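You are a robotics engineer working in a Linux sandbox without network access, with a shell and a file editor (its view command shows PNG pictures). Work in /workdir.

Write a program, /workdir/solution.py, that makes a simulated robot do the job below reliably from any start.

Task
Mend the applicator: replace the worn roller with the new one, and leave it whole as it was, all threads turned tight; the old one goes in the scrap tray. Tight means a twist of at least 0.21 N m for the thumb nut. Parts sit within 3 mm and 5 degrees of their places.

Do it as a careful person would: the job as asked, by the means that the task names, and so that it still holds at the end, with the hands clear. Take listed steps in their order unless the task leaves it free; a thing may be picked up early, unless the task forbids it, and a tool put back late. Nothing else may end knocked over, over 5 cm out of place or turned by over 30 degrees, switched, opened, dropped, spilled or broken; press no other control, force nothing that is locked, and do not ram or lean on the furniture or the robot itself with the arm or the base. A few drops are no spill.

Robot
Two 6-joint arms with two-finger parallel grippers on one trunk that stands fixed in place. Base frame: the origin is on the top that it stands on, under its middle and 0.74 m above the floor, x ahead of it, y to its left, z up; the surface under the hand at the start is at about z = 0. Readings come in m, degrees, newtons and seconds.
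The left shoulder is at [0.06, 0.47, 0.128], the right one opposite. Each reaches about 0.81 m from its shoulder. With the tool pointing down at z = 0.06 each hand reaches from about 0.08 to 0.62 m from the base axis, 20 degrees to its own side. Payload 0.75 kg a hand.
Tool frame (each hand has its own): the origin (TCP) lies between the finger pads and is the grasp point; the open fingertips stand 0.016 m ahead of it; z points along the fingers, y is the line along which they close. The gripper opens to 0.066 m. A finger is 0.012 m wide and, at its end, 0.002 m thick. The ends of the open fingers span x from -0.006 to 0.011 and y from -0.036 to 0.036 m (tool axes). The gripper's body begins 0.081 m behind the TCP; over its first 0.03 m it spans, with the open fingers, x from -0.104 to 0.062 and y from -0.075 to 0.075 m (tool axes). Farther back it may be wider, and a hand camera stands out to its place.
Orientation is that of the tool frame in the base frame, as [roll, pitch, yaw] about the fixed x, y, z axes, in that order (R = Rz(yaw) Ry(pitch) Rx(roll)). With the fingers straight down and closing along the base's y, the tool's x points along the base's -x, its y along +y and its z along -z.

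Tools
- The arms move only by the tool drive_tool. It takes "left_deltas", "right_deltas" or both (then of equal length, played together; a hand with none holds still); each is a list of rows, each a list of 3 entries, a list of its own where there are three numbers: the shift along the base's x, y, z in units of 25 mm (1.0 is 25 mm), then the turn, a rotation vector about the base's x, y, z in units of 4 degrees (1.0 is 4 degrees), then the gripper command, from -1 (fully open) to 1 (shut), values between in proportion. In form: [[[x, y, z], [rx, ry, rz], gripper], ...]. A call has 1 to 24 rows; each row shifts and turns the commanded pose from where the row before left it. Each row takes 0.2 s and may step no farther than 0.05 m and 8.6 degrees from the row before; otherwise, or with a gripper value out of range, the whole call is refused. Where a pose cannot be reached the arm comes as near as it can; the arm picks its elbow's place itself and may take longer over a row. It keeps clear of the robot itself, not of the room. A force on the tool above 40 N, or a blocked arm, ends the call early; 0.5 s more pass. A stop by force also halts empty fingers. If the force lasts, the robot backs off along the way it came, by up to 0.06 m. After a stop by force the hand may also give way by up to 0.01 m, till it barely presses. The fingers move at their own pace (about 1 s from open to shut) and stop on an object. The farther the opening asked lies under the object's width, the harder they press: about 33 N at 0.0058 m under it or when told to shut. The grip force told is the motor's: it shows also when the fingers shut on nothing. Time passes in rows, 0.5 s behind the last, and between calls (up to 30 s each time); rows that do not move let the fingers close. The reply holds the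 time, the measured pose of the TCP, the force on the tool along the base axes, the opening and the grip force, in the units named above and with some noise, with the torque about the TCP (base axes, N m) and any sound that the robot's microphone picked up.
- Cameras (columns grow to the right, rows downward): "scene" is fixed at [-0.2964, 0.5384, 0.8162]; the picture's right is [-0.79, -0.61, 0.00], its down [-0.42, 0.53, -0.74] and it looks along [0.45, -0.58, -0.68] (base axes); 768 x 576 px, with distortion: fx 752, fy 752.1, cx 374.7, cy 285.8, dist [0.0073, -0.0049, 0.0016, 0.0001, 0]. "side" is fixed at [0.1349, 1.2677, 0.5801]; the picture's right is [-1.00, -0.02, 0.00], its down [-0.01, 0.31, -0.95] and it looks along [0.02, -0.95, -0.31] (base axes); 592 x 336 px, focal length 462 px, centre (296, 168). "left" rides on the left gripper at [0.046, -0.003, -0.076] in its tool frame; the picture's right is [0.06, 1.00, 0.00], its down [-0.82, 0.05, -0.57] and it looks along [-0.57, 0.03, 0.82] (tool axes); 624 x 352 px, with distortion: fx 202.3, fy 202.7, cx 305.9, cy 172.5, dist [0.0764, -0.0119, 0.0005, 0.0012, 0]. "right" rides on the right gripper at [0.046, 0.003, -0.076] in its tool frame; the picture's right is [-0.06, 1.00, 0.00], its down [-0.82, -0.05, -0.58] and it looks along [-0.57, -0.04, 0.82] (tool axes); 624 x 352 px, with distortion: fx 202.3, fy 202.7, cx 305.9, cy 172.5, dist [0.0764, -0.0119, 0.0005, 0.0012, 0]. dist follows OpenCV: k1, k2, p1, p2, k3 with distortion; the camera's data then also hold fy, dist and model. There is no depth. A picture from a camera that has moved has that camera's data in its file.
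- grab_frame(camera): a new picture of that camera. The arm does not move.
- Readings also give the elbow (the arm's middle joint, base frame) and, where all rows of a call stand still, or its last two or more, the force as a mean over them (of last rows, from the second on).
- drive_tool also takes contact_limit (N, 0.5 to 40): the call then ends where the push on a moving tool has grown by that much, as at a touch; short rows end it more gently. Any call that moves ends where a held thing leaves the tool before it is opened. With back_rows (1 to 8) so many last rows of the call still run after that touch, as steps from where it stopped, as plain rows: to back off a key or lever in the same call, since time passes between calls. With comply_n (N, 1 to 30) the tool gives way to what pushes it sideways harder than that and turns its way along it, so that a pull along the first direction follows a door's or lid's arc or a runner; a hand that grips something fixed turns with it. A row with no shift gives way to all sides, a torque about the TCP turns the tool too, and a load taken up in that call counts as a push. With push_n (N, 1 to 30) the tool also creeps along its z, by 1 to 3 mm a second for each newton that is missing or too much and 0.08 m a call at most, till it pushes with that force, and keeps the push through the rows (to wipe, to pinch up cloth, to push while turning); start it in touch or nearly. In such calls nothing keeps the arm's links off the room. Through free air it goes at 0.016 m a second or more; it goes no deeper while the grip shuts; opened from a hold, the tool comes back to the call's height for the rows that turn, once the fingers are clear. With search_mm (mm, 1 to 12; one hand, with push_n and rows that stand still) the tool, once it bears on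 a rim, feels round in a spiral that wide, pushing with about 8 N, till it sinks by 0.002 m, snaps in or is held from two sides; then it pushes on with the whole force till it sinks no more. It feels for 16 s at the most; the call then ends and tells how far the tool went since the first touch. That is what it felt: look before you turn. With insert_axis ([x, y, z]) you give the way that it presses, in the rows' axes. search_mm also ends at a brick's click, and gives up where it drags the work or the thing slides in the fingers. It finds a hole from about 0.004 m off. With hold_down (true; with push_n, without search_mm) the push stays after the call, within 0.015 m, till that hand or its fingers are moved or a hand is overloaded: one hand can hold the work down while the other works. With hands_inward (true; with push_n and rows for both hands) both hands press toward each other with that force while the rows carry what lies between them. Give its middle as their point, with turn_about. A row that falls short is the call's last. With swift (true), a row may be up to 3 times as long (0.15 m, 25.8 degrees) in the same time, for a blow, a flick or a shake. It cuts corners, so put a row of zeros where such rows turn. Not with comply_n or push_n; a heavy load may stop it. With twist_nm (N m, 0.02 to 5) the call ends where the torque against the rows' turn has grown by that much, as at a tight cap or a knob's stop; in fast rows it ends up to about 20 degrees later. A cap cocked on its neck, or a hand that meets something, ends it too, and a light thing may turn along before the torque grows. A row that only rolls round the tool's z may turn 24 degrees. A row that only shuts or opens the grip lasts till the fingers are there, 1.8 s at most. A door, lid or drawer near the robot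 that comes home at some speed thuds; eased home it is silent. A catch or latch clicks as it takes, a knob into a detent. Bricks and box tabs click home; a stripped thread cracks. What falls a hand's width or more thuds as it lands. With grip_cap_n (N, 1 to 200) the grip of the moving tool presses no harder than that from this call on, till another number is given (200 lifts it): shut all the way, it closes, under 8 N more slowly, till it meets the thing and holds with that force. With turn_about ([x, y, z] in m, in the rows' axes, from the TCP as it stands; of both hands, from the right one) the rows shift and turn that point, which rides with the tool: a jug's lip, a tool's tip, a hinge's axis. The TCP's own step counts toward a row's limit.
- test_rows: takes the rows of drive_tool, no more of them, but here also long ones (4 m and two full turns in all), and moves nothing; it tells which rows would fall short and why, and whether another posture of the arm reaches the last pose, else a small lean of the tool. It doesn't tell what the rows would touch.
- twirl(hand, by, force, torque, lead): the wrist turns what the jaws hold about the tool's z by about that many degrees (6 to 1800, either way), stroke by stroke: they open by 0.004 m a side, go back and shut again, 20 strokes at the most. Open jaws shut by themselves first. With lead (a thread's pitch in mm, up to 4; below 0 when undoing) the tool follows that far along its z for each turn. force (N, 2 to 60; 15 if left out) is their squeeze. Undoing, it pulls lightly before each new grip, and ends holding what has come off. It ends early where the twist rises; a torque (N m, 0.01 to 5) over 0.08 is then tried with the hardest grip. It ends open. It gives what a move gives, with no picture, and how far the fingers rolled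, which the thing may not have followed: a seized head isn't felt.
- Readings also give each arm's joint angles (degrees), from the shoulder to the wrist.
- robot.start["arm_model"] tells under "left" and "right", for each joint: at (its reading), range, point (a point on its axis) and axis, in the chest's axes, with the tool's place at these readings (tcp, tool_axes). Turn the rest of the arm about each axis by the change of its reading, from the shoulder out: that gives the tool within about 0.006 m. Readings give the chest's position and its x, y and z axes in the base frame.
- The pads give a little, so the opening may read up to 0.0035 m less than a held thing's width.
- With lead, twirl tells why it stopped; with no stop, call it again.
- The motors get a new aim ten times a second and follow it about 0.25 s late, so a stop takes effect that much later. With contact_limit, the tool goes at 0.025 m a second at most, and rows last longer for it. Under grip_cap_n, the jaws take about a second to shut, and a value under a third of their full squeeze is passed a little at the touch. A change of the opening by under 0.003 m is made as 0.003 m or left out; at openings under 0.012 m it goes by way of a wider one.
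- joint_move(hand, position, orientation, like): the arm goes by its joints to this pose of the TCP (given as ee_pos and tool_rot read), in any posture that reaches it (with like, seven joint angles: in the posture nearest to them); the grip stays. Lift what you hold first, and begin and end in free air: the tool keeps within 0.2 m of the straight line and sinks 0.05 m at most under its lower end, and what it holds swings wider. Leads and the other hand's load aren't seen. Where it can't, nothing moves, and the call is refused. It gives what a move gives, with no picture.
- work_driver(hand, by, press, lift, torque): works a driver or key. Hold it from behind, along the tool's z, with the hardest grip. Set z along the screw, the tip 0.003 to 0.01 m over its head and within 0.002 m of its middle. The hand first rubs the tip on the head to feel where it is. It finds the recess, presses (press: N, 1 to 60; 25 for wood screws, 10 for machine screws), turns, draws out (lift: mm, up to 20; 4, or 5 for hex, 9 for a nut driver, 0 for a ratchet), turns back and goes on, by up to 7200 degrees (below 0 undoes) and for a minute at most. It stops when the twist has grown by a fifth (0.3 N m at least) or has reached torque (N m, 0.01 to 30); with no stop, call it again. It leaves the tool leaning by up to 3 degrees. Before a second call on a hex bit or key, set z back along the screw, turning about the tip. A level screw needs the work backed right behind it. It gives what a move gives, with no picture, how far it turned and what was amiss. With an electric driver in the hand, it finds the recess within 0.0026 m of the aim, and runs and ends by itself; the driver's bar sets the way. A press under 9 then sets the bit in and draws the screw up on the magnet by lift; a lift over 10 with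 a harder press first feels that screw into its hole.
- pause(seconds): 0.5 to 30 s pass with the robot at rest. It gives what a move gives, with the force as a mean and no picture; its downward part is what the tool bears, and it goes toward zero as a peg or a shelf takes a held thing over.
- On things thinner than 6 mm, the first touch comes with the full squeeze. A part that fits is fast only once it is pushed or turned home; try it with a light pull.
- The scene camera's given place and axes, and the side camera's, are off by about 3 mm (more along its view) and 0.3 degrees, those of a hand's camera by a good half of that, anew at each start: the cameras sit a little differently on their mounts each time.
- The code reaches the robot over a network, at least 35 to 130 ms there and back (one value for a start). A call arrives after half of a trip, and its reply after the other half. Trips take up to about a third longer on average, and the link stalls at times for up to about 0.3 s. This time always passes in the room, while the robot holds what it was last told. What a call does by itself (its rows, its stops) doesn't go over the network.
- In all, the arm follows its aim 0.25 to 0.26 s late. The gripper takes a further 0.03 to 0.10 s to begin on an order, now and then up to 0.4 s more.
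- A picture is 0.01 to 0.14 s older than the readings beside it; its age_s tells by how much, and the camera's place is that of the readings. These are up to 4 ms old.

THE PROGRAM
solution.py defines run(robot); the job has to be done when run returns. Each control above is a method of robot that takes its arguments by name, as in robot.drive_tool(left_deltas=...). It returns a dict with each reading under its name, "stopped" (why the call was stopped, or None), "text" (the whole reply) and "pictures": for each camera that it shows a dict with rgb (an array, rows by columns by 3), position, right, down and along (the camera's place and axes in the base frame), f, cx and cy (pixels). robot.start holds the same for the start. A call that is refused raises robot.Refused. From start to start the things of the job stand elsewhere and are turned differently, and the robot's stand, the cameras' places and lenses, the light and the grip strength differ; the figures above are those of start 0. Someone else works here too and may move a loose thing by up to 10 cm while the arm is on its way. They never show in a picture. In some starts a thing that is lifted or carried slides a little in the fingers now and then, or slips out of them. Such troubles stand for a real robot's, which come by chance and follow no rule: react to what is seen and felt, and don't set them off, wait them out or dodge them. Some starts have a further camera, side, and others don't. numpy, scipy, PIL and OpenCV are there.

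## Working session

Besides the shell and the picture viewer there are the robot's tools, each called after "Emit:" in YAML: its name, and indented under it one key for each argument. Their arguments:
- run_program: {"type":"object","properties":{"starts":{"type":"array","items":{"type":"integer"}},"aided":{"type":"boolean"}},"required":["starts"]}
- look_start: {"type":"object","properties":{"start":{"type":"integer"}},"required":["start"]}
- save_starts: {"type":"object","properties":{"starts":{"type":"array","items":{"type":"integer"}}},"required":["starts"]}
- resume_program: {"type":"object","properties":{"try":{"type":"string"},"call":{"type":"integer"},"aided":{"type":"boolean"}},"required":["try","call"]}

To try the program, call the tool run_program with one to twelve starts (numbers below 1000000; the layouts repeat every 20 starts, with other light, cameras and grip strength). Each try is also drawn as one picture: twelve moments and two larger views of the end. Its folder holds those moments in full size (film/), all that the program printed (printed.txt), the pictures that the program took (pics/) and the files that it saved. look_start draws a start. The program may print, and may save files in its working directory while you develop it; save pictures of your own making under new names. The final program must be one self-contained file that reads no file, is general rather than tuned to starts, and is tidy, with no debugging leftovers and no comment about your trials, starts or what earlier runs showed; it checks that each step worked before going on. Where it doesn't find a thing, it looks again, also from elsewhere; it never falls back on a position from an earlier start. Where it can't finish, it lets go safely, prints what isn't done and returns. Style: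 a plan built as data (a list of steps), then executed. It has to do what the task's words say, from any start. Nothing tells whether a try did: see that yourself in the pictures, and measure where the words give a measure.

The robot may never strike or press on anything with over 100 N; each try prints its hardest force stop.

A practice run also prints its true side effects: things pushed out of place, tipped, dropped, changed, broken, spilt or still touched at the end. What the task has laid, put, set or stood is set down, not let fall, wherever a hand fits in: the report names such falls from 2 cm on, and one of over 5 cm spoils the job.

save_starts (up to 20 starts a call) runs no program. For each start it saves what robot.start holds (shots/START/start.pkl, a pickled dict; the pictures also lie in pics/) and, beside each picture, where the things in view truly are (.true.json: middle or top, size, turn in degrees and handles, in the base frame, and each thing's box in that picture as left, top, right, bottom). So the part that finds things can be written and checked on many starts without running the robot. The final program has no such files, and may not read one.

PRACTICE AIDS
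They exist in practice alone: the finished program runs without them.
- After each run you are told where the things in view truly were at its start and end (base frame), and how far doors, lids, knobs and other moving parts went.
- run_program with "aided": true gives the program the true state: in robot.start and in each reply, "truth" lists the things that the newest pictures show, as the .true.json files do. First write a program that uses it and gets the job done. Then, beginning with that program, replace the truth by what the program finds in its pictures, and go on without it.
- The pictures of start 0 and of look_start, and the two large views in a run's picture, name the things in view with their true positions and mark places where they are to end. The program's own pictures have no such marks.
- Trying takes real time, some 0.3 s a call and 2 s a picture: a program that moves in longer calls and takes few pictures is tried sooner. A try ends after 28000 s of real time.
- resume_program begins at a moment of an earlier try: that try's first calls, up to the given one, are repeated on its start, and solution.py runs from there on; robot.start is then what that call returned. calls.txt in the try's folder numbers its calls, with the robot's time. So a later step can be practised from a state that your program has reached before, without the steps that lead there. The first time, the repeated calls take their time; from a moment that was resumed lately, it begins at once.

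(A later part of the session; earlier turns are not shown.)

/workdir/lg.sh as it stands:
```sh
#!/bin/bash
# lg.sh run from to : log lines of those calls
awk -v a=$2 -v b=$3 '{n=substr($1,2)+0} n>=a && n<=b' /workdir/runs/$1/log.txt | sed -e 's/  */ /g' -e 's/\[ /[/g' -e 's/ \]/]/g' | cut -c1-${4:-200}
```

Emit:
run_program:
  starts: [114,116,117,118,119,109,107,113,112,104,135,123]
  aided: true

```text
start 114: the program ran to its end; ended at 762 s after 552 calls; force stops 0; side effects: none; picture: runs/020_start114/film.png
truly, at the start (base frame, m): side plate middle [0.18, -0.15, 0.083], turned -90.0 degrees; roller middle [0.18, -0.09, 0.047], turned -90.0 degrees; brass guide middle [0.18, -0.15, 0.047], turned -90.0 degrees; roller middle [0.104, -0.183, 0.028], turned -30.0 degrees; thumb nut middle [0.18, -0.035, 0.097], turned -90.0 degrees; thumb nut middle [0.18, -0.265, 0.097], turned -90.0 degrees; worn roller middle [0.18, -0.21, 0.047], turned -90.0 degrees; scrap tray top [0.166, 0.163, 0.004], turned -90.0 degrees; leaflet middle [0.479, -0.094, 0.133], turned -83.0 degrees; scrap tray middle [0.166, 0.163, 0.018], turned -90.0 degrees
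truly, at the end (base frame, m): side plate middle [0.18, -0.151, 0.083], turned -90.0 degrees; roller middle [0.18, -0.09, 0.047], turned -90.0 degrees; brass guide middle [0.18, -0.15, 0.047], turned -90.0 degrees; roller middle [0.18, -0.21, 0.047], turned -41.0 degrees; thumb nut middle [0.18, -0.035, 0.097], turned -118.0 degrees; thumb nut middle [0.18, -0.265, 0.097], turned 3.0 degrees; worn roller middle [0.167, 0.164, 0.032], turned -172.0 degrees; scrap tray top [0.166, 0.163, 0.004], turned -90.0 degrees; scrap tray middle [0.166, 0.163, 0.018], turned -90.0 degrees; taped stock carton middle [0.53, 0.36, 0.05], turned -92.0 degrees; leaflet middle [0.479, -0.094, 0.133], turned -83.0 degrees
[241 328] T: put the worn roller in the scrap tray: the worn roller is not where it was
[552 762] DONE cpu 90

start 116: the program ran to its end; ended at 743 s after 568 calls; force stops 0; side effects: none; picture: runs/020_start116/film.png
truly, at the start (base frame, m): side plate middle [0.18, -0.15, 0.083], turned -90.0 degrees; roller middle [0.18, -0.09, 0.047], turned -90.0 degrees; brass guide middle [0.18, -0.15, 0.047], turned -90.0 degrees; roller middle [0.074, -0.242, 0.028], turned 127.0 degrees; thumb nut middle [0.18, -0.035, 0.097], turned -90.0 degrees; thumb nut middle [0.18, -0.265, 0.097], turned -90.0 degrees; worn roller middle [0.18, -0.21, 0.047], turned -90.0 degrees; scrap tray top [0.212, 0.127, 0.004], turned 88.0 degrees; taped stock carton middle [0.53, 0.36, 0.05], turned -92.0 degrees; taped stock carton middle [0.53, -0.66, 0.065], turned -88.0 degrees; leaflet middle [0.495, -0.137, 0.133], turned -81.0 degrees
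truly, at the end (base frame, m): side plate middle [0.18, -0.15, 0.083], turned -90.0 degrees; roller middle [0.18, -0.09, 0.047], turned -90.0 degrees; brass guide middle [0.18, -0.15, 0.047], turned -90.0 degrees; roller middle [0.179, -0.21, 0.047], turned 107.0 degrees; thumb nut middle [0.18, -0.035, 0.097], turned 38.0 degrees; thumb nut middle [0.18, -0.265, 0.097], turned 45.0 degrees; worn roller middle [0.213, 0.126, 0.032], turned -180.0 degrees; scrap tray top [0.212, 0.127, 0.004], turned 88.0 degrees; scrap tray middle [0.212, 0.127, 0.018], turned 88.0 degrees; taped stock carton middle [0.53, 0.36, 0.05], turned -92.0 degrees; leaflet middle [0.495, -0.137, 0.133], turned -81.0 degrees
[568 743] DONE cpu 63

start 117: the program ran to its end; ended at 758 s after 583 calls; force stops 0; side effects: none; picture: runs/020_start117/film.png
truly, at the start (base frame, m): side plate middle [0.18, -0.15, 0.083], turned -90.0 degrees; roller middle [0.18, -0.09, 0.047], turned -90.0 degrees; brass guide middle [0.18, -0.15, 0.047], turned -90.0 degrees; roller middle [0.233, 0.087, 0.028], turned 25.0 degrees; thumb nut middle [0.18, -0.035, 0.097], turned -90.0 degrees; thumb nut middle [0.18, -0.265, 0.097], turned -90.0 degrees; worn roller middle [0.18, -0.21, 0.047], turned -90.0 degrees; scrap tray top [0.2, 0.215, 0.004], turned -90.0 degrees; leaflet middle [0.479, -0.043, 0.133], turned -71.0 degrees; scrap tray middle [0.2, 0.215, 0.018], turned -90.0 degrees
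truly, at the end (base frame, m): side plate middle [0.179, -0.15, 0.083], turned -90.0 degrees; roller middle [0.18, -0.09, 0.047], turned -90.0 degrees; brass guide middle [0.18, -0.15, 0.047], turned -90.0 degrees; roller middle [0.179, -0.21, 0.047], turned -170.0 degrees; thumb nut middle [0.18, -0.035, 0.097], turned -35.0 degrees; thumb nut middle [0.18, -0.265, 0.097], turned 53.0 degrees; worn roller middle [0.2, 0.214, 0.032], turned -98.0 degrees; scrap tray top [0.2, 0.215, 0.004], turned -90.0 degrees; scrap tray middle [0.2, 0.215, 0.018], turned -90.0 degrees; taped stock carton middle [0.53, 0.36, 0.05], turned -92.0 degrees; leaflet middle [0.479, -0.043, 0.133], turned -71.0 degrees
[305 398] T: slide the new roller onto the free pin: the new roller is not where it was
[583 758] DONE cpu 63

start 118: the program ran to its end; ended at 683 s after 512 calls; force stops 0; side effects: none; picture: runs/020_start118/film.png
truly, at the start (base frame, m): side plate middle [0.18, -0.15, 0.083], turned -90.0 degrees; roller middle [0.18, -0.09, 0.047], turned -90.0 degrees; brass guide middle [0.18, -0.15, 0.047], turned -90.0 degrees; roller middle [0.096, 0.034, 0.028], turned 115.0 degrees; thumb nut middle [0.18, -0.035, 0.097], turned -90.0 degrees; thumb nut middle [0.18, -0.265, 0.097], turned -90.0 degrees; worn roller middle [0.18, -0.21, 0.047], turned -90.0 degrees; scrap tray top [0.193, 0.153, 0.004], turned 96.0 degrees; taped stock carton middle [0.53, 0.36, 0.05], turned -92.0 degrees; leaflet middle [0.542, -0.071, 0.133], turned -98.0 degrees
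truly, at the end (base frame, m): side plate middle [0.18, -0.151, 0.083], turned -90.0 degrees; roller middle [0.18, -0.09, 0.047], turned -90.0 degrees; brass guide middle [0.18, -0.15, 0.047], turned -90.0 degrees; roller middle [0.179, -0.21, 0.047], turned 163.0 degrees; thumb nut middle [0.18, -0.035, 0.097], turned -33.0 degrees; thumb nut middle [0.18, -0.265, 0.097], turned 51.0 degrees; worn roller middle [0.19, 0.152, 0.032], turned 13.0 degrees; scrap tray top [0.193, 0.153, 0.004], turned 96.0 degrees; scrap tray middle [0.193, 0.153, 0.018], turned 96.0 degrees; taped stock carton middle [0.53, 0.36, 0.05], turned -92.0 degrees; leaflet middle [0.542, -0.071, 0.133], turned -98.0 degrees
[512 683] DONE cpu 55

start 119: the program ran to its end; ended at 793 s after 588 calls; force stops 0; side effects: none; picture: runs/020_start119/film.png
truly, at the start (base frame, m): side plate middle [0.18, -0.15, 0.083], turned -90.0 degrees; roller middle [0.18, -0.09, 0.047], turned -90.0 degrees; brass guide middle [0.18, -0.15, 0.047], turned -90.0 degrees; roller middle [0.158, 0.103, 0.028], turned 145.0 degrees; thumb nut middle [0.18, -0.035, 0.097], turned -90.0 degrees; thumb nut middle [0.18, -0.265, 0.097], turned -90.0 degrees; worn roller middle [0.18, -0.21, 0.047], turned -90.0 degrees; scrap tray top [0.2, 0.215, 0.004], turned -90.0 degrees; scrap tray middle [0.2, 0.215, 0.018], turned -90.0 degrees; leaflet middle [0.532, -0.189, 0.133], turned -88.0 degrees
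truly, at the end (base frame, m): side plate middle [0.18, -0.15, 0.083], turned -90.0 degrees; roller middle [0.18, -0.09, 0.047], turned -90.0 degrees; brass guide middle [0.18, -0.15, 0.047], turned -90.0 degrees; roller middle [0.181, -0.21, 0.047], turned -86.0 degrees; thumb nut middle [0.18, -0.035, 0.097], turned -65.0 degrees; thumb nut middle [0.18, -0.265, 0.097], turned 180.0 degrees; worn roller middle [0.198, 0.214, 0.032], turned -174.0 degrees; scrap tray top [0.2, 0.215, 0.004], turned -90.0 degrees; scrap tray middle [0.2, 0.215, 0.018], turned -90.0 degrees; taped stock carton middle [0.53, 0.36, 0.05], turned -92.0 degrees; leaflet middle [0.532, -0.189, 0.133], turned -88.0 degrees
[388 502] T: screw the first thumb nut on tight: the first nut has shifted in the fingers
[588 792] DONE cpu 69

start 109: the program ran to its end; ended at 681 s after 497 calls; force stops 0; side effects: none; picture: runs/020_start109/film.png
truly, at the start (base frame, m): side plate middle [0.18, -0.15, 0.083], turned -90.0 degrees; roller middle [0.18, -0.09, 0.047], turned -90.0 degrees; brass guide middle [0.18, -0.15, 0.047], turned -90.0 degrees; roller middle [0.265, 0.058, 0.028], turned 141.0 degrees; thumb nut middle [0.18, -0.035, 0.097], turned -90.0 degrees; thumb nut middle [0.18, -0.265, 0.097], turned -90.0 degrees; worn roller middle [0.18, -0.21, 0.047], turned -90.0 degrees; scrap tray top [0.182, 0.184, 0.004], turned 12.0 degrees; taped stock carton middle [0.53, 0.36, 0.05], turned -92.0 degrees; leaflet middle [0.485, -0.157, 0.133], turned -74.0 degrees; scrap tray middle [0.182, 0.184, 0.018], turned 12.0 degrees; taped stock carton middle [0.53, -0.66, 0.065], turned -88.0 degrees
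truly, at the end (base frame, m): side plate middle [0.18, -0.15, 0.083], turned -90.0 degrees; roller middle [0.18, -0.09, 0.047], turned -90.0 degrees; brass guide middle [0.18, -0.15, 0.047], turned -90.0 degrees; roller middle [0.179, -0.21, 0.047], turned 132.0 degrees; thumb nut middle [0.18, -0.035, 0.097], turned 23.0 degrees; thumb nut middle [0.18, -0.265, 0.097], turned -118.0 degrees; worn roller middle [0.183, 0.183, 0.032], turned -73.0 degrees; scrap tray top [0.182, 0.184, 0.004], turned 12.0 degrees; scrap tray middle [0.182, 0.184, 0.018], turned 12.0 degrees; leaflet middle [0.485, -0.157, 0.133], turned -74.0 degrees; taped stock carton middle [0.53, 0.36, 0.05], turned -92.0 degrees
[497 681] DONE cpu 51

start 107: the program ran to its end; ended at 721 s after 516 calls; force stops 0; side effects: none; picture: runs/020_start107/film.png
truly, at the start (base frame, m): side plate middle [0.18, -0.15, 0.083], turned -90.0 degrees; roller middle [0.18, -0.09, 0.047], turned -90.0 degrees; brass guide middle [0.18, -0.15, 0.047], turned -90.0 degrees; roller middle [0.16, 0.072, 0.028], turned -175.0 degrees; thumb nut middle [0.18, -0.035, 0.097], turned -90.0 degrees; thumb nut middle [0.18, -0.265, 0.097], turned -90.0 degrees; worn roller middle [0.18, -0.21, 0.047], turned -90.0 degrees; scrap tray top [0.2, 0.215, 0.004], turned -90.0 degrees; leaflet middle [0.448, -0.041, 0.133], turned -89.0 degrees; scrap tray middle [0.2, 0.215, 0.018], turned -90.0 degrees; taped stock carton middle [0.53, 0.36, 0.05], turned -92.0 degrees; taped stock carton middle [0.53, -0.66, 0.065], turned -88.0 degrees
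truly, at the end (base frame, m): side plate middle [0.18, -0.149, 0.083], turned -90.0 degrees; roller middle [0.18, -0.09, 0.047], turned -90.0 degrees; brass guide middle [0.18, -0.15, 0.047], turned -90.0 degrees; roller middle [0.18, -0.21, 0.047], turned 162.0 degrees; thumb nut middle [0.18, -0.035, 0.097], turned 105.0 degrees; thumb nut middle [0.18, -0.265, 0.097], turned 42.0 degrees; worn roller middle [0.199, 0.216, 0.032], turned -91.0 degrees; scrap tray top [0.2, 0.215, 0.004], turned -90.0 degrees; scrap tray middle [0.2, 0.215, 0.018], turned -90.0 degrees; taped stock carton middle [0.53, 0.36, 0.05], turned -92.0 degrees; leaflet middle [0.448, -0.041, 0.133], turned -89.0 degrees
[423 581] T: screw the second thumb nut on tight: the second nut is not where it was
[516 721] DONE cpu 58

start 113: the program ran to its end; ended at 674 s after 479 calls; force stops 0; side effects: none; picture: runs/020_start113/film.png
truly, at the start (base frame, m): side plate middle [0.18, -0.15, 0.083], turned -90.0 degrees; roller middle [0.18, -0.09, 0.047], turned -90.0 degrees; brass guide middle [0.18, -0.15, 0.047], turned -90.0 degrees; roller middle [0.104, 0.036, 0.028], turned -18.0 degrees; thumb nut middle [0.18, -0.035, 0.097], turned -90.0 degrees; thumb nut middle [0.18, -0.265, 0.097], turned -90.0 degrees; worn roller middle [0.18, -0.21, 0.047], turned -90.0 degrees; scrap tray top [0.159, 0.152, 0.004], turned -94.0 degrees; leaflet middle [0.521, -0.162, 0.133], turned -84.0 degrees; taped stock carton middle [0.53, 0.36, 0.05], turned -92.0 degrees
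truly, at the end (base frame, m): side plate middle [0.179, -0.15, 0.083], turned -90.0 degrees; roller middle [0.18, -0.09, 0.047], turned -90.0 degrees; brass guide middle [0.18, -0.15, 0.047], turned -90.0 degrees; roller middle [0.18, -0.21, 0.047], turned 5.0 degrees; thumb nut middle [0.18, -0.035, 0.097], turned 22.0 degrees; thumb nut middle [0.18, -0.265, 0.097], turned -8.0 degrees; worn roller middle [0.157, 0.153, 0.032], turned -14.0 degrees; scrap tray top [0.159, 0.152, 0.004], turned -94.0 degrees; scrap tray middle [0.159, 0.152, 0.018], turned -94.0 degrees; taped stock carton middle [0.53, 0.36, 0.05], turned -92.0 degrees; leaflet middle [0.521, -0.162, 0.133], turned -84.0 degrees
[479 674] DONE cpu 53

start 112: the program ran to its end; ended at 927 s after 715 calls; force stops 0; side effects: none; picture: runs/020_start112/film.png
truly, at the start (base frame, m): side plate middle [0.18, -0.15, 0.083], turned -90.0 degrees; roller middle [0.18, -0.09, 0.047], turned -90.0 degrees; brass guide middle [0.18, -0.15, 0.047], turned -90.0 degrees; roller middle [0.286, 0.1, 0.028], turned -118.0 degrees; thumb nut middle [0.18, -0.035, 0.097], turned -90.0 degrees; thumb nut middle [0.18, -0.265, 0.097], turned -90.0 degrees; worn roller middle [0.18, -0.21, 0.047], turned -90.0 degrees; scrap tray top [0.2, 0.215, 0.004], turned -90.0 degrees; leaflet middle [0.489, -0.177, 0.133], turned -76.0 degrees; scrap tray middle [0.2, 0.215, 0.018], turned -90.0 degrees
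truly, at the end (base frame, m): side plate middle [0.18, -0.15, 0.083], turned -90.0 degrees; roller middle [0.18, -0.09, 0.047], turned -90.0 degrees; brass guide middle [0.18, -0.15, 0.047], turned -90.0 degrees; roller middle [0.18, -0.211, 0.047], turned -141.0 degrees; thumb nut middle [0.18, -0.035, 0.097], turned 168.0 degrees; thumb nut middle [0.18, -0.265, 0.097], turned -136.0 degrees; worn roller middle [0.199, 0.215, 0.032], turned -155.0 degrees; scrap tray top [0.2, 0.215, 0.004], turned -90.0 degrees; scrap tray middle [0.2, 0.215, 0.018], turned -90.0 degrees; leaflet middle [0.489, -0.177, 0.133], turned -76.0 degrees; taped stock carton middle [0.53, 0.36, 0.05], turned -92.0 degrees
[240 334] T: put the worn roller in the scrap tray: the worn roller is not where it was
[457 570] T: screw the first thumb nut on tight: the first nut has shifted in the fingers
[601 763] T: screw the second thumb nut on tight: the second nut has shifted in the fingers
[715 927] DONE cpu 79

start 104: the program ran to its end; ended at 715 s after 515 calls; force stops 0; side effects: none; picture: runs/020_start104/film.png
truly, at the start (base frame, m): side plate middle [0.18, -0.15, 0.083], turned -90.0 degrees; roller middle [0.18, -0.09, 0.047], turned -90.0 degrees; brass guide middle [0.18, -0.15, 0.047], turned -90.0 degrees; roller middle [0.086, 0.009, 0.028], turned -77.0 degrees; thumb nut middle [0.18, -0.035, 0.097], turned -90.0 degrees; thumb nut middle [0.18, -0.265, 0.097], turned -90.0 degrees; worn roller middle [0.18, -0.21, 0.047], turned -90.0 degrees; scrap tray top [0.187, 0.175, 0.004], turned -80.0 degrees; leaflet middle [0.531, -0.267, 0.133], turned -85.0 degrees; taped stock carton middle [0.53, 0.36, 0.05], turned -92.0 degrees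; taped stock carton middle [0.53, -0.66, 0.065], turned -88.0 degrees
truly, at the end (base frame, m): side plate middle [0.18, -0.15, 0.083], turned -90.0 degrees; roller middle [0.18, -0.09, 0.047], turned -90.0 degrees; brass guide middle [0.18, -0.15, 0.047], turned -90.0 degrees; roller middle [0.18, -0.21, 0.047], turned -24.0 degrees; thumb nut middle [0.18, -0.035, 0.097], turned 149.0 degrees; thumb nut middle [0.18, -0.265, 0.097], turned 34.0 degrees; worn roller middle [0.186, 0.174, 0.032], turned 166.0 degrees; scrap tray top [0.187, 0.174, 0.004], turned -80.0 degrees; scrap tray middle [0.187, 0.174, 0.018], turned -80.0 degrees; leaflet middle [0.531, -0.267, 0.133], turned -85.0 degrees; taped stock carton middle [0.53, 0.36, 0.05], turned -92.0 degrees
[193 291] !! stopped in row 7 (right hand): the held thing left the tool; the commanded pose is now the measured one []
[193 293] T: lift the side plate off and lay it aside: the side plate slipped out of the fingers
[515 715] DONE cpu 63

start 135: the program ran to its end; ended at 667 s after 496 calls; force stops 0; side effects: none; picture: runs/020_start135/film.png
truly, at the start (base frame, m): side plate middle [0.13, -0.15, 0.083], turned -90.0 degrees; roller middle [0.13, -0.09, 0.047], turned -90.0 degrees; brass guide middle [0.13, -0.15, 0.047], turned -90.0 degrees; roller middle [0.067, 0.078, 0.028], turned -110.0 degrees; thumb nut middle [0.13, -0.035, 0.097], turned -90.0 degrees; thumb nut middle [0.13, -0.265, 0.097], turned -90.0 degrees; worn roller middle [0.13, -0.21, 0.047], turned -90.0 degrees; scrap tray top [0.15, 0.215, 0.004], turned -90.0 degrees; leaflet middle [0.448, -0.144, 0.133], turned -76.0 degrees; taped stock carton middle [0.48, 0.36, 0.05], turned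 -92.0 degrees; scrap tray middle [0.15, 0.215, 0.018], turned -90.0 degrees
truly, at the end (base frame, m): side plate middle [0.13, -0.151, 0.083], turned -90.0 degrees; roller middle [0.13, -0.09, 0.047], turned -90.0 degrees; brass guide middle [0.13, -0.15, 0.047], turned -90.0 degrees; roller middle [0.129, -0.21, 0.047], turned -101.0 degrees; thumb nut middle [0.13, -0.035, 0.097], turned 65.0 degrees; thumb nut middle [0.13, -0.265, 0.097], turned 49.0 degrees; worn roller middle [0.15, 0.214, 0.032], turned -47.0 degrees; scrap tray top [0.15, 0.214, 0.004], turned -90.0 degrees; scrap tray middle [0.15, 0.214, 0.018], turned -90.0 degrees; taped stock carton middle [0.48, 0.36, 0.05], turned -92.0 degrees; leaflet middle [0.448, -0.144, 0.133], turned -76.0 degrees; taped stock carton middle [0.48, -0.66, 0.065], turned -88.0 degrees
[496 667] DONE cpu 50

start 123: the program ran to its end; ended at 665 s after 495 calls; force stops 0; side effects: none; picture: runs/020_start123/film.png
truly, at the start (base frame, m): side plate middle [0.18, -0.15, 0.083], turned -90.0 degrees; roller middle [0.18, -0.09, 0.047], turned -90.0 degrees; brass guide middle [0.18, -0.15, 0.047], turned -90.0 degrees; roller middle [0.072, -0.067, 0.028], turned -106.0 degrees; thumb nut middle [0.18, -0.035, 0.097], turned -90.0 degrees; thumb nut middle [0.18, -0.265, 0.097], turned -90.0 degrees; worn roller middle [0.18, -0.21, 0.047], turned -90.0 degrees; scrap tray top [0.193, 0.175, 0.004], turned 100.0 degrees; taped stock carton middle [0.53, 0.36, 0.05], turned -92.0 degrees; leaflet middle [0.542, -0.207, 0.133], turned -86.0 degrees; taped stock carton middle [0.53, -0.66, 0.065], turned -88.0 degrees; scrap tray middle [0.193, 0.175, 0.018], turned 100.0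 degrees
truly, at the end (base frame, m): side plate middle [0.18, -0.149, 0.083], turned -90.0 degrees; roller middle [0.18, -0.09, 0.047], turned -90.0 degrees; brass guide middle [0.18, -0.15, 0.047], turned -90.0 degrees; roller middle [0.18, -0.209, 0.047], turned -2.0 degrees; thumb nut middle [0.18, -0.035, 0.097], turned 31.0 degrees; thumb nut middle [0.18, -0.265, 0.097], turned -169.0 degrees; worn roller middle [0.191, 0.175, 0.032], turned -29.0 degrees; scrap tray top [0.193, 0.175, 0.004], turned 100.0 degrees; scrap tray middle [0.193, 0.175, 0.018], turned 100.0 degrees; taped stock carton middle [0.53, 0.36, 0.05], turned -92.0 degrees; leaflet middle [0.542, -0.207, 0.133], turned -86.0 degrees; taped stock carton middle [0.53, -0.66, 0.065], turned -88.0 degrees
[495 665] DONE cpu 51
```

```bash
cd /workdir; cp -r src src_v6; ./lg.sh 020_start119 355 392 210; echo; ./lg.sh 020_start112 418 458 210
```

```text
[359 469] creep False 7 miss [-0.4 0.5 -1.3 -0.1 0.1 -0.2] r tool [183.4 -158.8 94.6] yaw 90 lean 0.9 q6 -20 lag [-0.6 3.6 -2.9] w 0.0398 F [0. -2.5 12.9] T 0.0
[362 469] sight r True 609 0.95 jump [-0.5 -0.1 0.4 -0.1 -0.2 -0.1]
[362 469] confirm side plate True 319 1.00 ag 0.97 at [183.2 -158.6 78.] d [0.1 -0.2 -0. -0. 0. 0.1] | true [180 -150 83] d [0.1 -0.2 -0.] tilt 0.0/0 yaw -0.17/-90.0
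[362 469] === 8 screw the first thumb nut on tight (cpu 49)
[362 469] reach_for first nut r use 0 cost 0.0 open 0.053 lean 0 askew 0 tilt 0
[363 476] travel miss [1.4 0.9 -1.6 -0.1 -0.3 0.3] r tool [282.5 -373.7 62.9] yaw 69 lean 0.3 q6 -42 lag [1.5 0.9 -1.6] w 0.0529 F [0. -0.6 2.] T 0.02
[364 476] sight r True 240 0.83 jump [0.3 -0.4 -0.3 -0.1 -0.1 0.]
[364 476] confirm first nut True 80 0.98 ag 0.99 at [283.6 -373.3 3.5] d [-0.4 -0.5 1.2 -0. 0. -0.] | true [282 -363 9] d [-1.5 -1.9 3.5] tilt 0.0/0 yaw -95.0
[368 480] creep True 3 miss [0.3 0.8 -0.1 0.1 -0.2 0.3] r tool [283.2 -374.1 24.1] yaw 69 lean 0.3 q6 -42 lag [1.8 2.6 -0.4] w 0.0529 F [-0.4 -0.2 2.] T -0.05
[369 480] sight r True 160 0.80 jump [0.2 0.2 -0.2 0.1 -0.1 0.1]
[369 480] confirm first nut True 93 0.87 ag 0.99 at [283.9 -372.9 2.3] d [0.3 0.3 -1.2 -0. 0. -0.] | true [282 -363 9] d [-1.1 -1.6 2.3] tilt 0.0/0 yaw -95.0
[370 482] creep True 1 miss [0.7 0.3 0.6 0.1 -0.4 0.] r tool [283.2 -373.2 22.2] yaw 69 lean 0.4 q6 -42 lag [2.5 2.6 0.2] w 0.0529 F [-1.5 -2.1 2.2] T 0.0
[371 484] take first nut foot [-0.5 -0. 19.9] axis [0.2 0.] r tool [283.3 -373.1 22.2] yaw 69 lean 0.4 q6 -42 lag [2.4 2.5 0.2] w 0.0281 F [-0.7 -1.9 0.4] T 0.01
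[373 485] creep True 2 miss [-0.1 -0.6 -0. 0.3 -0.5 0.] r tool [283.5 -372.4 30.2] yaw 69 lean 1.0 q6 -42 lag [5.3 3.4 5.1] w 0.0281 F [0.6 -0.3 -4.6] T 0.02
[375 492] travel miss [-0.8 3. -2.2 0.4 -0.2 0.6] r tool [183.4 -276.8 138.] yaw -135 lean 0.2 q6 -165 lag [-0.8 3.1 -2.2] w 0.0281 F [0.7 0.4 2.6] T -0.01
[376 492] sight r True 178 0.97 jump [-1. 0.6 -1.2 0. 0.1 0.]
[376 492] load True 59 0.95 ag 0.98 foot [-1.6 -0.1 20.9] axis [0.6 0.] d [-1.1 -0.1 1. 0. -0.4 -0.] | true [179 -269 124] d [-0.7 0.1 1.] tilt 0.8/1 yaw 60.0
[376 492] creep True 0 miss [0. 0. 0. 0. 0. 0.] r tool [182.4 -276.2 136.8] yaw -135 lean 0.2 q6 -165 lag [-0.8 3.1 -2.2] w 0.0281 F [0.7 0.4 2.6] T -0.01
[380 496] creep True 3 miss [0.4 0. 0.4 0.1 0. 0.2] r tool [182.9 -273.1 122.5] yaw -135 lean 0.5 q6 -165 lag [-0.7 2. -1.3] w 0.0281 F [0.3 0.7 2.5] T 0.01
[381 496] sight r True 187 0.93 jump [-0. -0.3 -0.3 -0.1 -0.1 0.]
[381 496] load True 60 0.95 ag 0.97 foot [-1.7 -0.1 21.1] axis [0.9 0.] d [-0.2 -0.1 0.2 0. -0.3 -0.] | true [179 -266 110] d [-0.3 0. 0.1] tilt 0.4/0 yaw 61.0
[382 498] align 1 miss [0.4 0.2 1.2 0.3 -0. 0.1]
[383 498] sight r True 187 0.93 jump [-0.1 0. -0.1 0. -0. 0.]
[383 498] load True 61 0.98 ag 0.98 foot [-2. -0.1 21.4] axis [1.2 0.] d [-0.3 -0. 0.3 0. -0.3 0.] | true [179 -266 109] d [-0.4 0.1 0.4] tilt 0.5/0 yaw 61.0
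[387 502] align 4 miss [-0.3 0.1 -0.7 0.9 -0.5 -0.]
[388 502] sight r True 186 0.91 jump [0. 0.1 0.1 0. -0.1 -0.]
[388 502] load True 61 0.98 ag 0.97 foot [-2.4 -0.2 21.7] axis [1.8 0.1] d [-0.4 -0. 0.4 0. -0.6 0.] | true [181 -265 112] d [-1.5 -0.6 -0.6] tilt 1.5/1 yaw 61.0
[388 502] T: screw the first thumb nut on tight: the first nut has shifted in the fingers
[388 502] recover
[392 506] creep True 4 miss [-0.3 -0.2 -0.5 0.2 -0.1 -0.2] r tool [184.2 -272.1 154.6] yaw -135 lean 0.4 q6 -166 lag [0.4 3.7 6.2] w 0.0281 F [1.1 1.8 -1.9] T 0.01
[392 506] stopover ([284.0, -372.0, 0.0], 0, 0) cpu 0.5

[418 526] travel miss [3.6 1.1 -4.9 0.3 -0.1 -0.3] r tool [279.8 -373.9 66.2] yaw 75 lean 0.3 q6 -48 lag [3.6 1.2 -4.9] w 0.0529 F [0.4 0.3 2.2] T -0.02
[419 526] sight r True 236 0.85 jump [-0.2 -0.3 -0.5 -0.2 0. 0.1]
[419 526] confirm first nut True 73 0.96 ag 0.99 at [283.5 -373.4 3.2] d [-0. -0.6 0.9 -0. 0. -0.] | true [281 -368 9] d [0.4 -2.2 3.2] tilt 0.0/0 yaw -92.0
[423 531] creep True 3 miss [-1.8 -0.7 -0.2 -0.1 -0.2 0.1] r tool [285.2 -372.7 24.] yaw 75 lean 0.2 q6 -49 lag [2.6 0.1 -2.6] w 0.0529 F [0.1 -0.6 2.3] T 0.05
[424 531] sight r True 139 0.74 jump [-0.1 0.3 0.2 0.1 -0. 0.]
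[424 531] confirm first nut True 91 0.88 ag 0.99 at [283.7 -372.5 1.8] d [0.2 0.9 -1.4 -0. 0. -0.] | true [281 -368 9] d [0.6 -1.3 1.8] tilt 0.0/0 yaw -92.0
[425 532] creep True 1 miss [-0. 0.8 -0.3 0.2 -0.2 0.1] r tool [283.7 -373.3 22.6] yaw 75 lean 0.3 q6 -48 lag [2.8 0.9 -2.8] w 0.0529 F [0.9 0.4 2.] T 0.03
[426 534] take first nut foot [-0.9 -0. 20.1] axis [0.4 0.] r tool [282.8 -373. 21.9] yaw 75 lean 0.4 q6 -48 lag [3.7 0.7 -2.1] w 0.0284 F [2. 0.9 7.6] T 0.0
[429 536] creep True 3 miss [0.2 0.6 -0.1 0.2 -0.6 -0.1] r tool [282.8 -373.6 30.] yaw 75 lean 1.0 q6 -48 lag [8.3 2.8 3.4] w 0.0284 F [0. 0.3 -3.9] T 0.0
[431 543] travel miss [2.4 0.3 -3.8 0.3 0.2 0.1] r tool [180.1 -269.2 139.8] yaw -135 lean 0.5 q6 -164 lag [2.3 0.3 -3.8] w 0.0284 F [-0.1 0.7 3.1] T 0.0
[432 543] sight r True 197 0.92 jump [-0.1 0.7 -0.3 0.2 0. -0.1]
[432 543] load True 59 0.95 ag 0.97 foot [-1.5 -0. 21.] axis [0.5 -0.] d [-0.6 -0. 0.9 -0. -0.1 0.] | true [176 -267 127] d [1.1 0.7 0.5] tilt 0.2/0 yaw 59.0
[435 546] creep True 3 miss [-0.6 0.2 -0.6 0.3 0.1 0.] r tool [183.5 -268.6 123.6] yaw -134 lean 0.4 q6 -165 lag [1.8 0.2 -4.3] w 0.0284 F [-0.1 0.3 2.2] T 0.01
[436 546] sight r True 200 0.89 jump [-0.2 0.1 0.1 0.1 -0. 0.]
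[436 546] load True 61 0.98 ag 0.96 foot [-1.7 -0. 21.2] axis [0.5 -0.] d [-0.2 0. 0.2 0. -0.1 -0.] | true [179 -267 111] d [1.2 0.5 0.5] tilt 0.3/0 yaw 59.0
[438 549] creep True 2 miss [0. 0.3 -0.8 -0.2 -0.1 -0.1] r tool [183. -268.8 119.5] yaw -134 lean 0.6 q6 -166 lag [2.1 1.1 -4.2] w 0.0284 F [-0.4 0.9 2.] T 0.02
[443 557] pull True 3 r tool [179.9 -271.3 125.] yaw -104 lean 1.0 q6 164 lag [4.8 3.4 7.4] w 0.0281 F [0.1 0.7 -3.7] T -0.02
[444 560] creep True 0 miss [0. 0. 0. 0. 0. 0.] r tool [181. -271.1 129.7] yaw -136 lean 0.8 q6 -164 lag [4.1 3.4 6.7] w 0.0279 F [0.7 -0.3 -2.4] T -0.02
[448 564] creep True 3 miss [-0.6 -0.3 0.5 0.1 -0. -0.2] r tool [183.6 -268.1 122.7] yaw -134 lean 0.5 q6 -166 lag [2.5 0.2 0.9] w 0.0279 F [1.6 2.2 1.5] T -0.04
[449 564] sight r True 195 0.88 jump [-0. -0.2 0. -0. -0. 0.]
[449 564] load True 44 0.73 ag 0.94 foot [0.5 0.1 21.] axis [2.5 -0.] d [2.1 0.1 -0.1 -0. -1.9 0.] | true [181 -265 111] d [1.3 0.6 -0.3] tilt 2.0/11 yaw 72.0
[452 567] creep True 3 miss [0.4 0.4 -0.8 0.6 -0.3 -0.1] r tool [183.2 -268.4 128.8] yaw -134 lean 0.3 q6 -166 lag [5. 3.5 6.4] w 0.0275 F [-0.8 -0.1 -3.7] T -0.04
[456 570] creep True 3 miss [-1.2 0.1 -0.7 -0.1 -0. -0.2] r tool [182.1 -270.5 123.7] yaw -134 lean 2.5 q6 -165 lag [2.8 -0. -0.3] w 0.0275 F [-0.3 0.4 2.2] T 0.0
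[457 570] sight r True 201 0.91 jump [0.1 -0. 0. 0. -0. -0.]
[457 570] load True 45 0.76 ag 0.95 foot [-0.1 0.1 21.] axis [6.5 -0.] d [-0.6 -0. -0. -0. -4. -0.] | true [181 -267 112] d [0.2 0.6 -0.3] tilt 3.9/9 yaw 70.0
[457 570] T: screw the first thumb nut on tight: the first nut has shifted in the fingers
[457 570] recover
```

```bash
cd /workdir && ./lg.sh 020_start114 236 246 210; echo; ./lg.sh 020_start112 234 246 210; echo; ./lg.sh 020_start107 415 432 210; echo; ./lg.sh 020_start117 300 310 210
```

```text
[236 313] sight r True 476 0.91 jump [0.1 0.1 -0.1 0. -0. -0.]
[236 313] confirm worn roller True 145 0.97 ag 0.83 at [81.1 -71.4 -0.6] d [1.1 -0.1 -0.6 0. -0. -0.] | true [80 -73 28] d [-0.4 0.3 -0.6] tilt 0.0/0 yaw -172.0
[237 321] travel miss [1.2 0.8 3.6 0.9 -1.3 0.1] r tool [248.7 -362.7 246.4] yaw -0 lean 1.6 q6 33 lag [1.2 0.8 3.7] w 0.0644 F [-1. -0.6 -3.3] T 0.0
[238 321] reach_for worn roller l use 0 cost 0.0 open 0.064 lean 0 askew 0 tilt 0
[240 328] travel miss [0.2 -2.2 17.7 -2.2 -0. 0.1] l tool [80.9 -69.3 78.8] yaw -43 lean 2.2 q6 -44 lag [0.2 -2.2 17.7] w 0.0659 F [-0.7 -10.6 0.3] T -0.03
[241 328] sight l True 482 0.91 jump [-2.9 -6.5 -2.2 -1.4 -4.3 0.4]
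[241 328] confirm worn roller False 0 0.00 ag 0.14 at [81.1 -71.4 -0.6] d [0. 0. 0. 0. 0. 0.] | true [12 -91 28] d [67.6 18.3 -0.6] tilt 0.0/0 yaw -156.0
[241 328] T: put the worn roller in the scrap tray: the worn roller is not where it was
[241 328] recover
[244 331] creep True 3 miss [-1.2 0.3 -1.2 0.4 -0.1 -0.4] l tool [78. -77.4 107.8] yaw -42 lean 4.2 q6 -44 lag [-2.1 -3.3 14.5] w 0.0659 F [0.4 5.7 -2.4] T 0.02
[246 337] travel miss [0.8 0.8 4.2 -0.7 -0.9 0.] l tool [249.3 361.2 245.8] yaw -0 lean 1.1 q6 -27 lag [0.8 0.7 4.2] w 0.0659 F [1.9 -0.8 -0.9] T 0.04

[236 321] sight r True 85 0.79 jump [-0. 0.1 0.1 0.1 -0. 0.]
[236 321] confirm worn roller True 138 0.95 ag 0.83 at [152.7 73.2 -0.5] d [0.1 0.4 -0.6 0. -0. 0.] | true [152 76 28] d [-1.3 0.4 -0.5] tilt 0.0/0 yaw -69.0
[237 330] travel miss [-1.3 -3.4 -0. 0.6 -0.9 -0.2] r tool [251.1 -358.4 250.] yaw 0 lean 1.1 q6 32 lag [-1.4 -3.4 -0.1] w 0.0638 F [2.8 1.7 0.8] T 0.01
[238 330] reach_for worn roller l use 0 cost 0.0 open 0.064 lean 0 askew 0 tilt 0
[239 334] travel miss [-0.8 -2. 0.7 -0.3 -0.1 -0.1] l tool [153.5 75.2 95.8] yaw -74 lean 0.3 q6 -3 lag [-0.8 -2. 0.7] w 0.066 F [-0.1 -1.2 2.1] T -0.01
[240 334] sight l True 557 0.88 jump [5.4 -0.7 -0.7 1. -1.6 -0.5]
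[240 334] confirm worn roller False 0 0.00 ag 0.16 at [152.7 73.2 -0.5] d [0. 0. 0. 0. 0. 0.] | true [67 96 28] d [83.7 -19.6 -0.5] tilt 0.0/0 yaw -77.0
[240 334] T: put the worn roller in the scrap tray: the worn roller is not where it was
[240 334] recover
[245 339] creep True 5 miss [-0.1 0.9 -1.3 -0.7 -0.1 0.] l tool [158.1 73.4 126.4] yaw -74 lean 2.4 q6 -3 lag [2.2 -4.7 14.4] w 0.066 F [-0.2 -1.9 -1.7] T 0.03

[417 572] nip True [-0.22, 0.11, 0.25, 0.36, 0.4, 0.46] r tool [178.6 -275.1 107.5] yaw 19 lean 1.1 q6 40 lag [-0.1 0.1 0.] w 0.0275 F [0.9 -0.7 0.5] T 0.46
[421 572] sight r True 653 0.96 jump [0.3 0.2 0.2 0.1 -0.1 -0.]
[421 572] confirm first nut True 79 0.93 ag 0.95 at [178.5 -274.9 88.1] d [-0.2 -0.3 -0.2 0. 0. 0.] | true [180 -265 97] d [-0.2 -0.3 0.1] tilt 0.0/0 yaw 42.0
[421 572] === 9 screw the second thumb nut on tight (cpu 51)
[421 572] reach_for second nut r use 0 cost 0.0 open 0.053 lean 0 askew 0 tilt 0
[422 581] travel miss [-1. -1.3 -3.2 -0.1 -0.7 -1.3] r tool [80.6 -177.5 62.5] yaw 117 lean 0.7 q6 -34 lag [-1. -1.2 -3.2] w 0.0535 F [-0.2 0.3 2.6] T 0.05
[423 581] sight r True 194 0.93 jump [-0.2 -0.4 -1. -0.1 -0. 0.]
[423 581] confirm second nut False 0 0.00 ag 0.33 at [79.7 -178.8 0.3] d [0. 0. 0. 0. 0. 0.] | true [52 -99 9] d [29. -70.2 0.3] tilt 0.0/0 yaw -163.0
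[423 581] T: screw the second thumb nut on tight: the second nut is not where it was
[423 581] recover
[427 585] creep True 4 miss [0.3 -0.4 0.9 0.5 -0.1 -0.1] r tool [80.5 -177.4 90.6] yaw 117 lean 1.0 q6 -34 lag [0.7 2.7 8.] w 0.0535 F [0.1 -0.2 -3.1] T -0.03
[428 589] travel miss [-0.8 -0.6 7.6 1.2 0.1 -1.8] r tool [80.5 -178.2 182.4] yaw 27 lean 1.2 q6 56 lag [-0.8 -0.6 7.6] w 0.066 F [0.7 1.3 -3.4] T 0.02
[429 589] sight r True 744 0.98 jump [0.1 -0.4 1.3 0. -0. -0.1]
[429 589] hunt second nut 0.95 loose [47. -100.5 0.4] | true [48 -90 9] d [0.3 -0.8 0.4] tilt 0.0/0 yaw -164.0
[431 592] travel miss [-0.9 0.7 3.2 0.2 0.4 -1.8] r tool [72.9 -126.1 186.8] yaw 27 lean 0.5 q6 58 lag [-0.9 0.7 3.1] w 0.066 F [-0.6 -4.7 -2.5] T 0.03
[432 592] sight r True 724 0.98 jump [-0.1 0.2 0.3 0. 0. 0.1]
[432 592] hunt second nut 0.97 loose [46.7 -100.5 2.3] | true [48 -90 9] d [0. -0.9 2.3] tilt 0.0/0 yaw -164.0

[304 398] creep True 4 miss [0.9 0. -0.1 -0.1 -0. -0.1] r tool [79.5 -70.7 43.4] yaw -29 lean 0.1 q6 117 lag [-2.6 1.9 0.6] w 0.0638 F [-0.4 1.1 2.4] T 0.0
[305 398] sight r True 380 0.83 jump [0.1 0.4 -0.1 0. -0. -0.]
[305 398] confirm new roller False 0 0.00 ag 0.15 at [80.5 -70.6 -0.7] d [0. 0. 0. 0. 0. 0.] | true [10 -82 28] d [66.4 6.5 -0.7] tilt 0.0/0 yaw 42.0
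[305 398] T: slide the new roller onto the free pin: the new roller is not where it was
[305 398] recover
[309 403] creep True 4 miss [0.2 -0.6 1. 0.9 -0.2 0.1] r tool [79.4 -69.7 72.3] yaw -30 lean 0.8 q6 117 lag [-1.2 5.9 14.] w 0.0638 F [-0.1 1.1 -3.9] T 0.01
```

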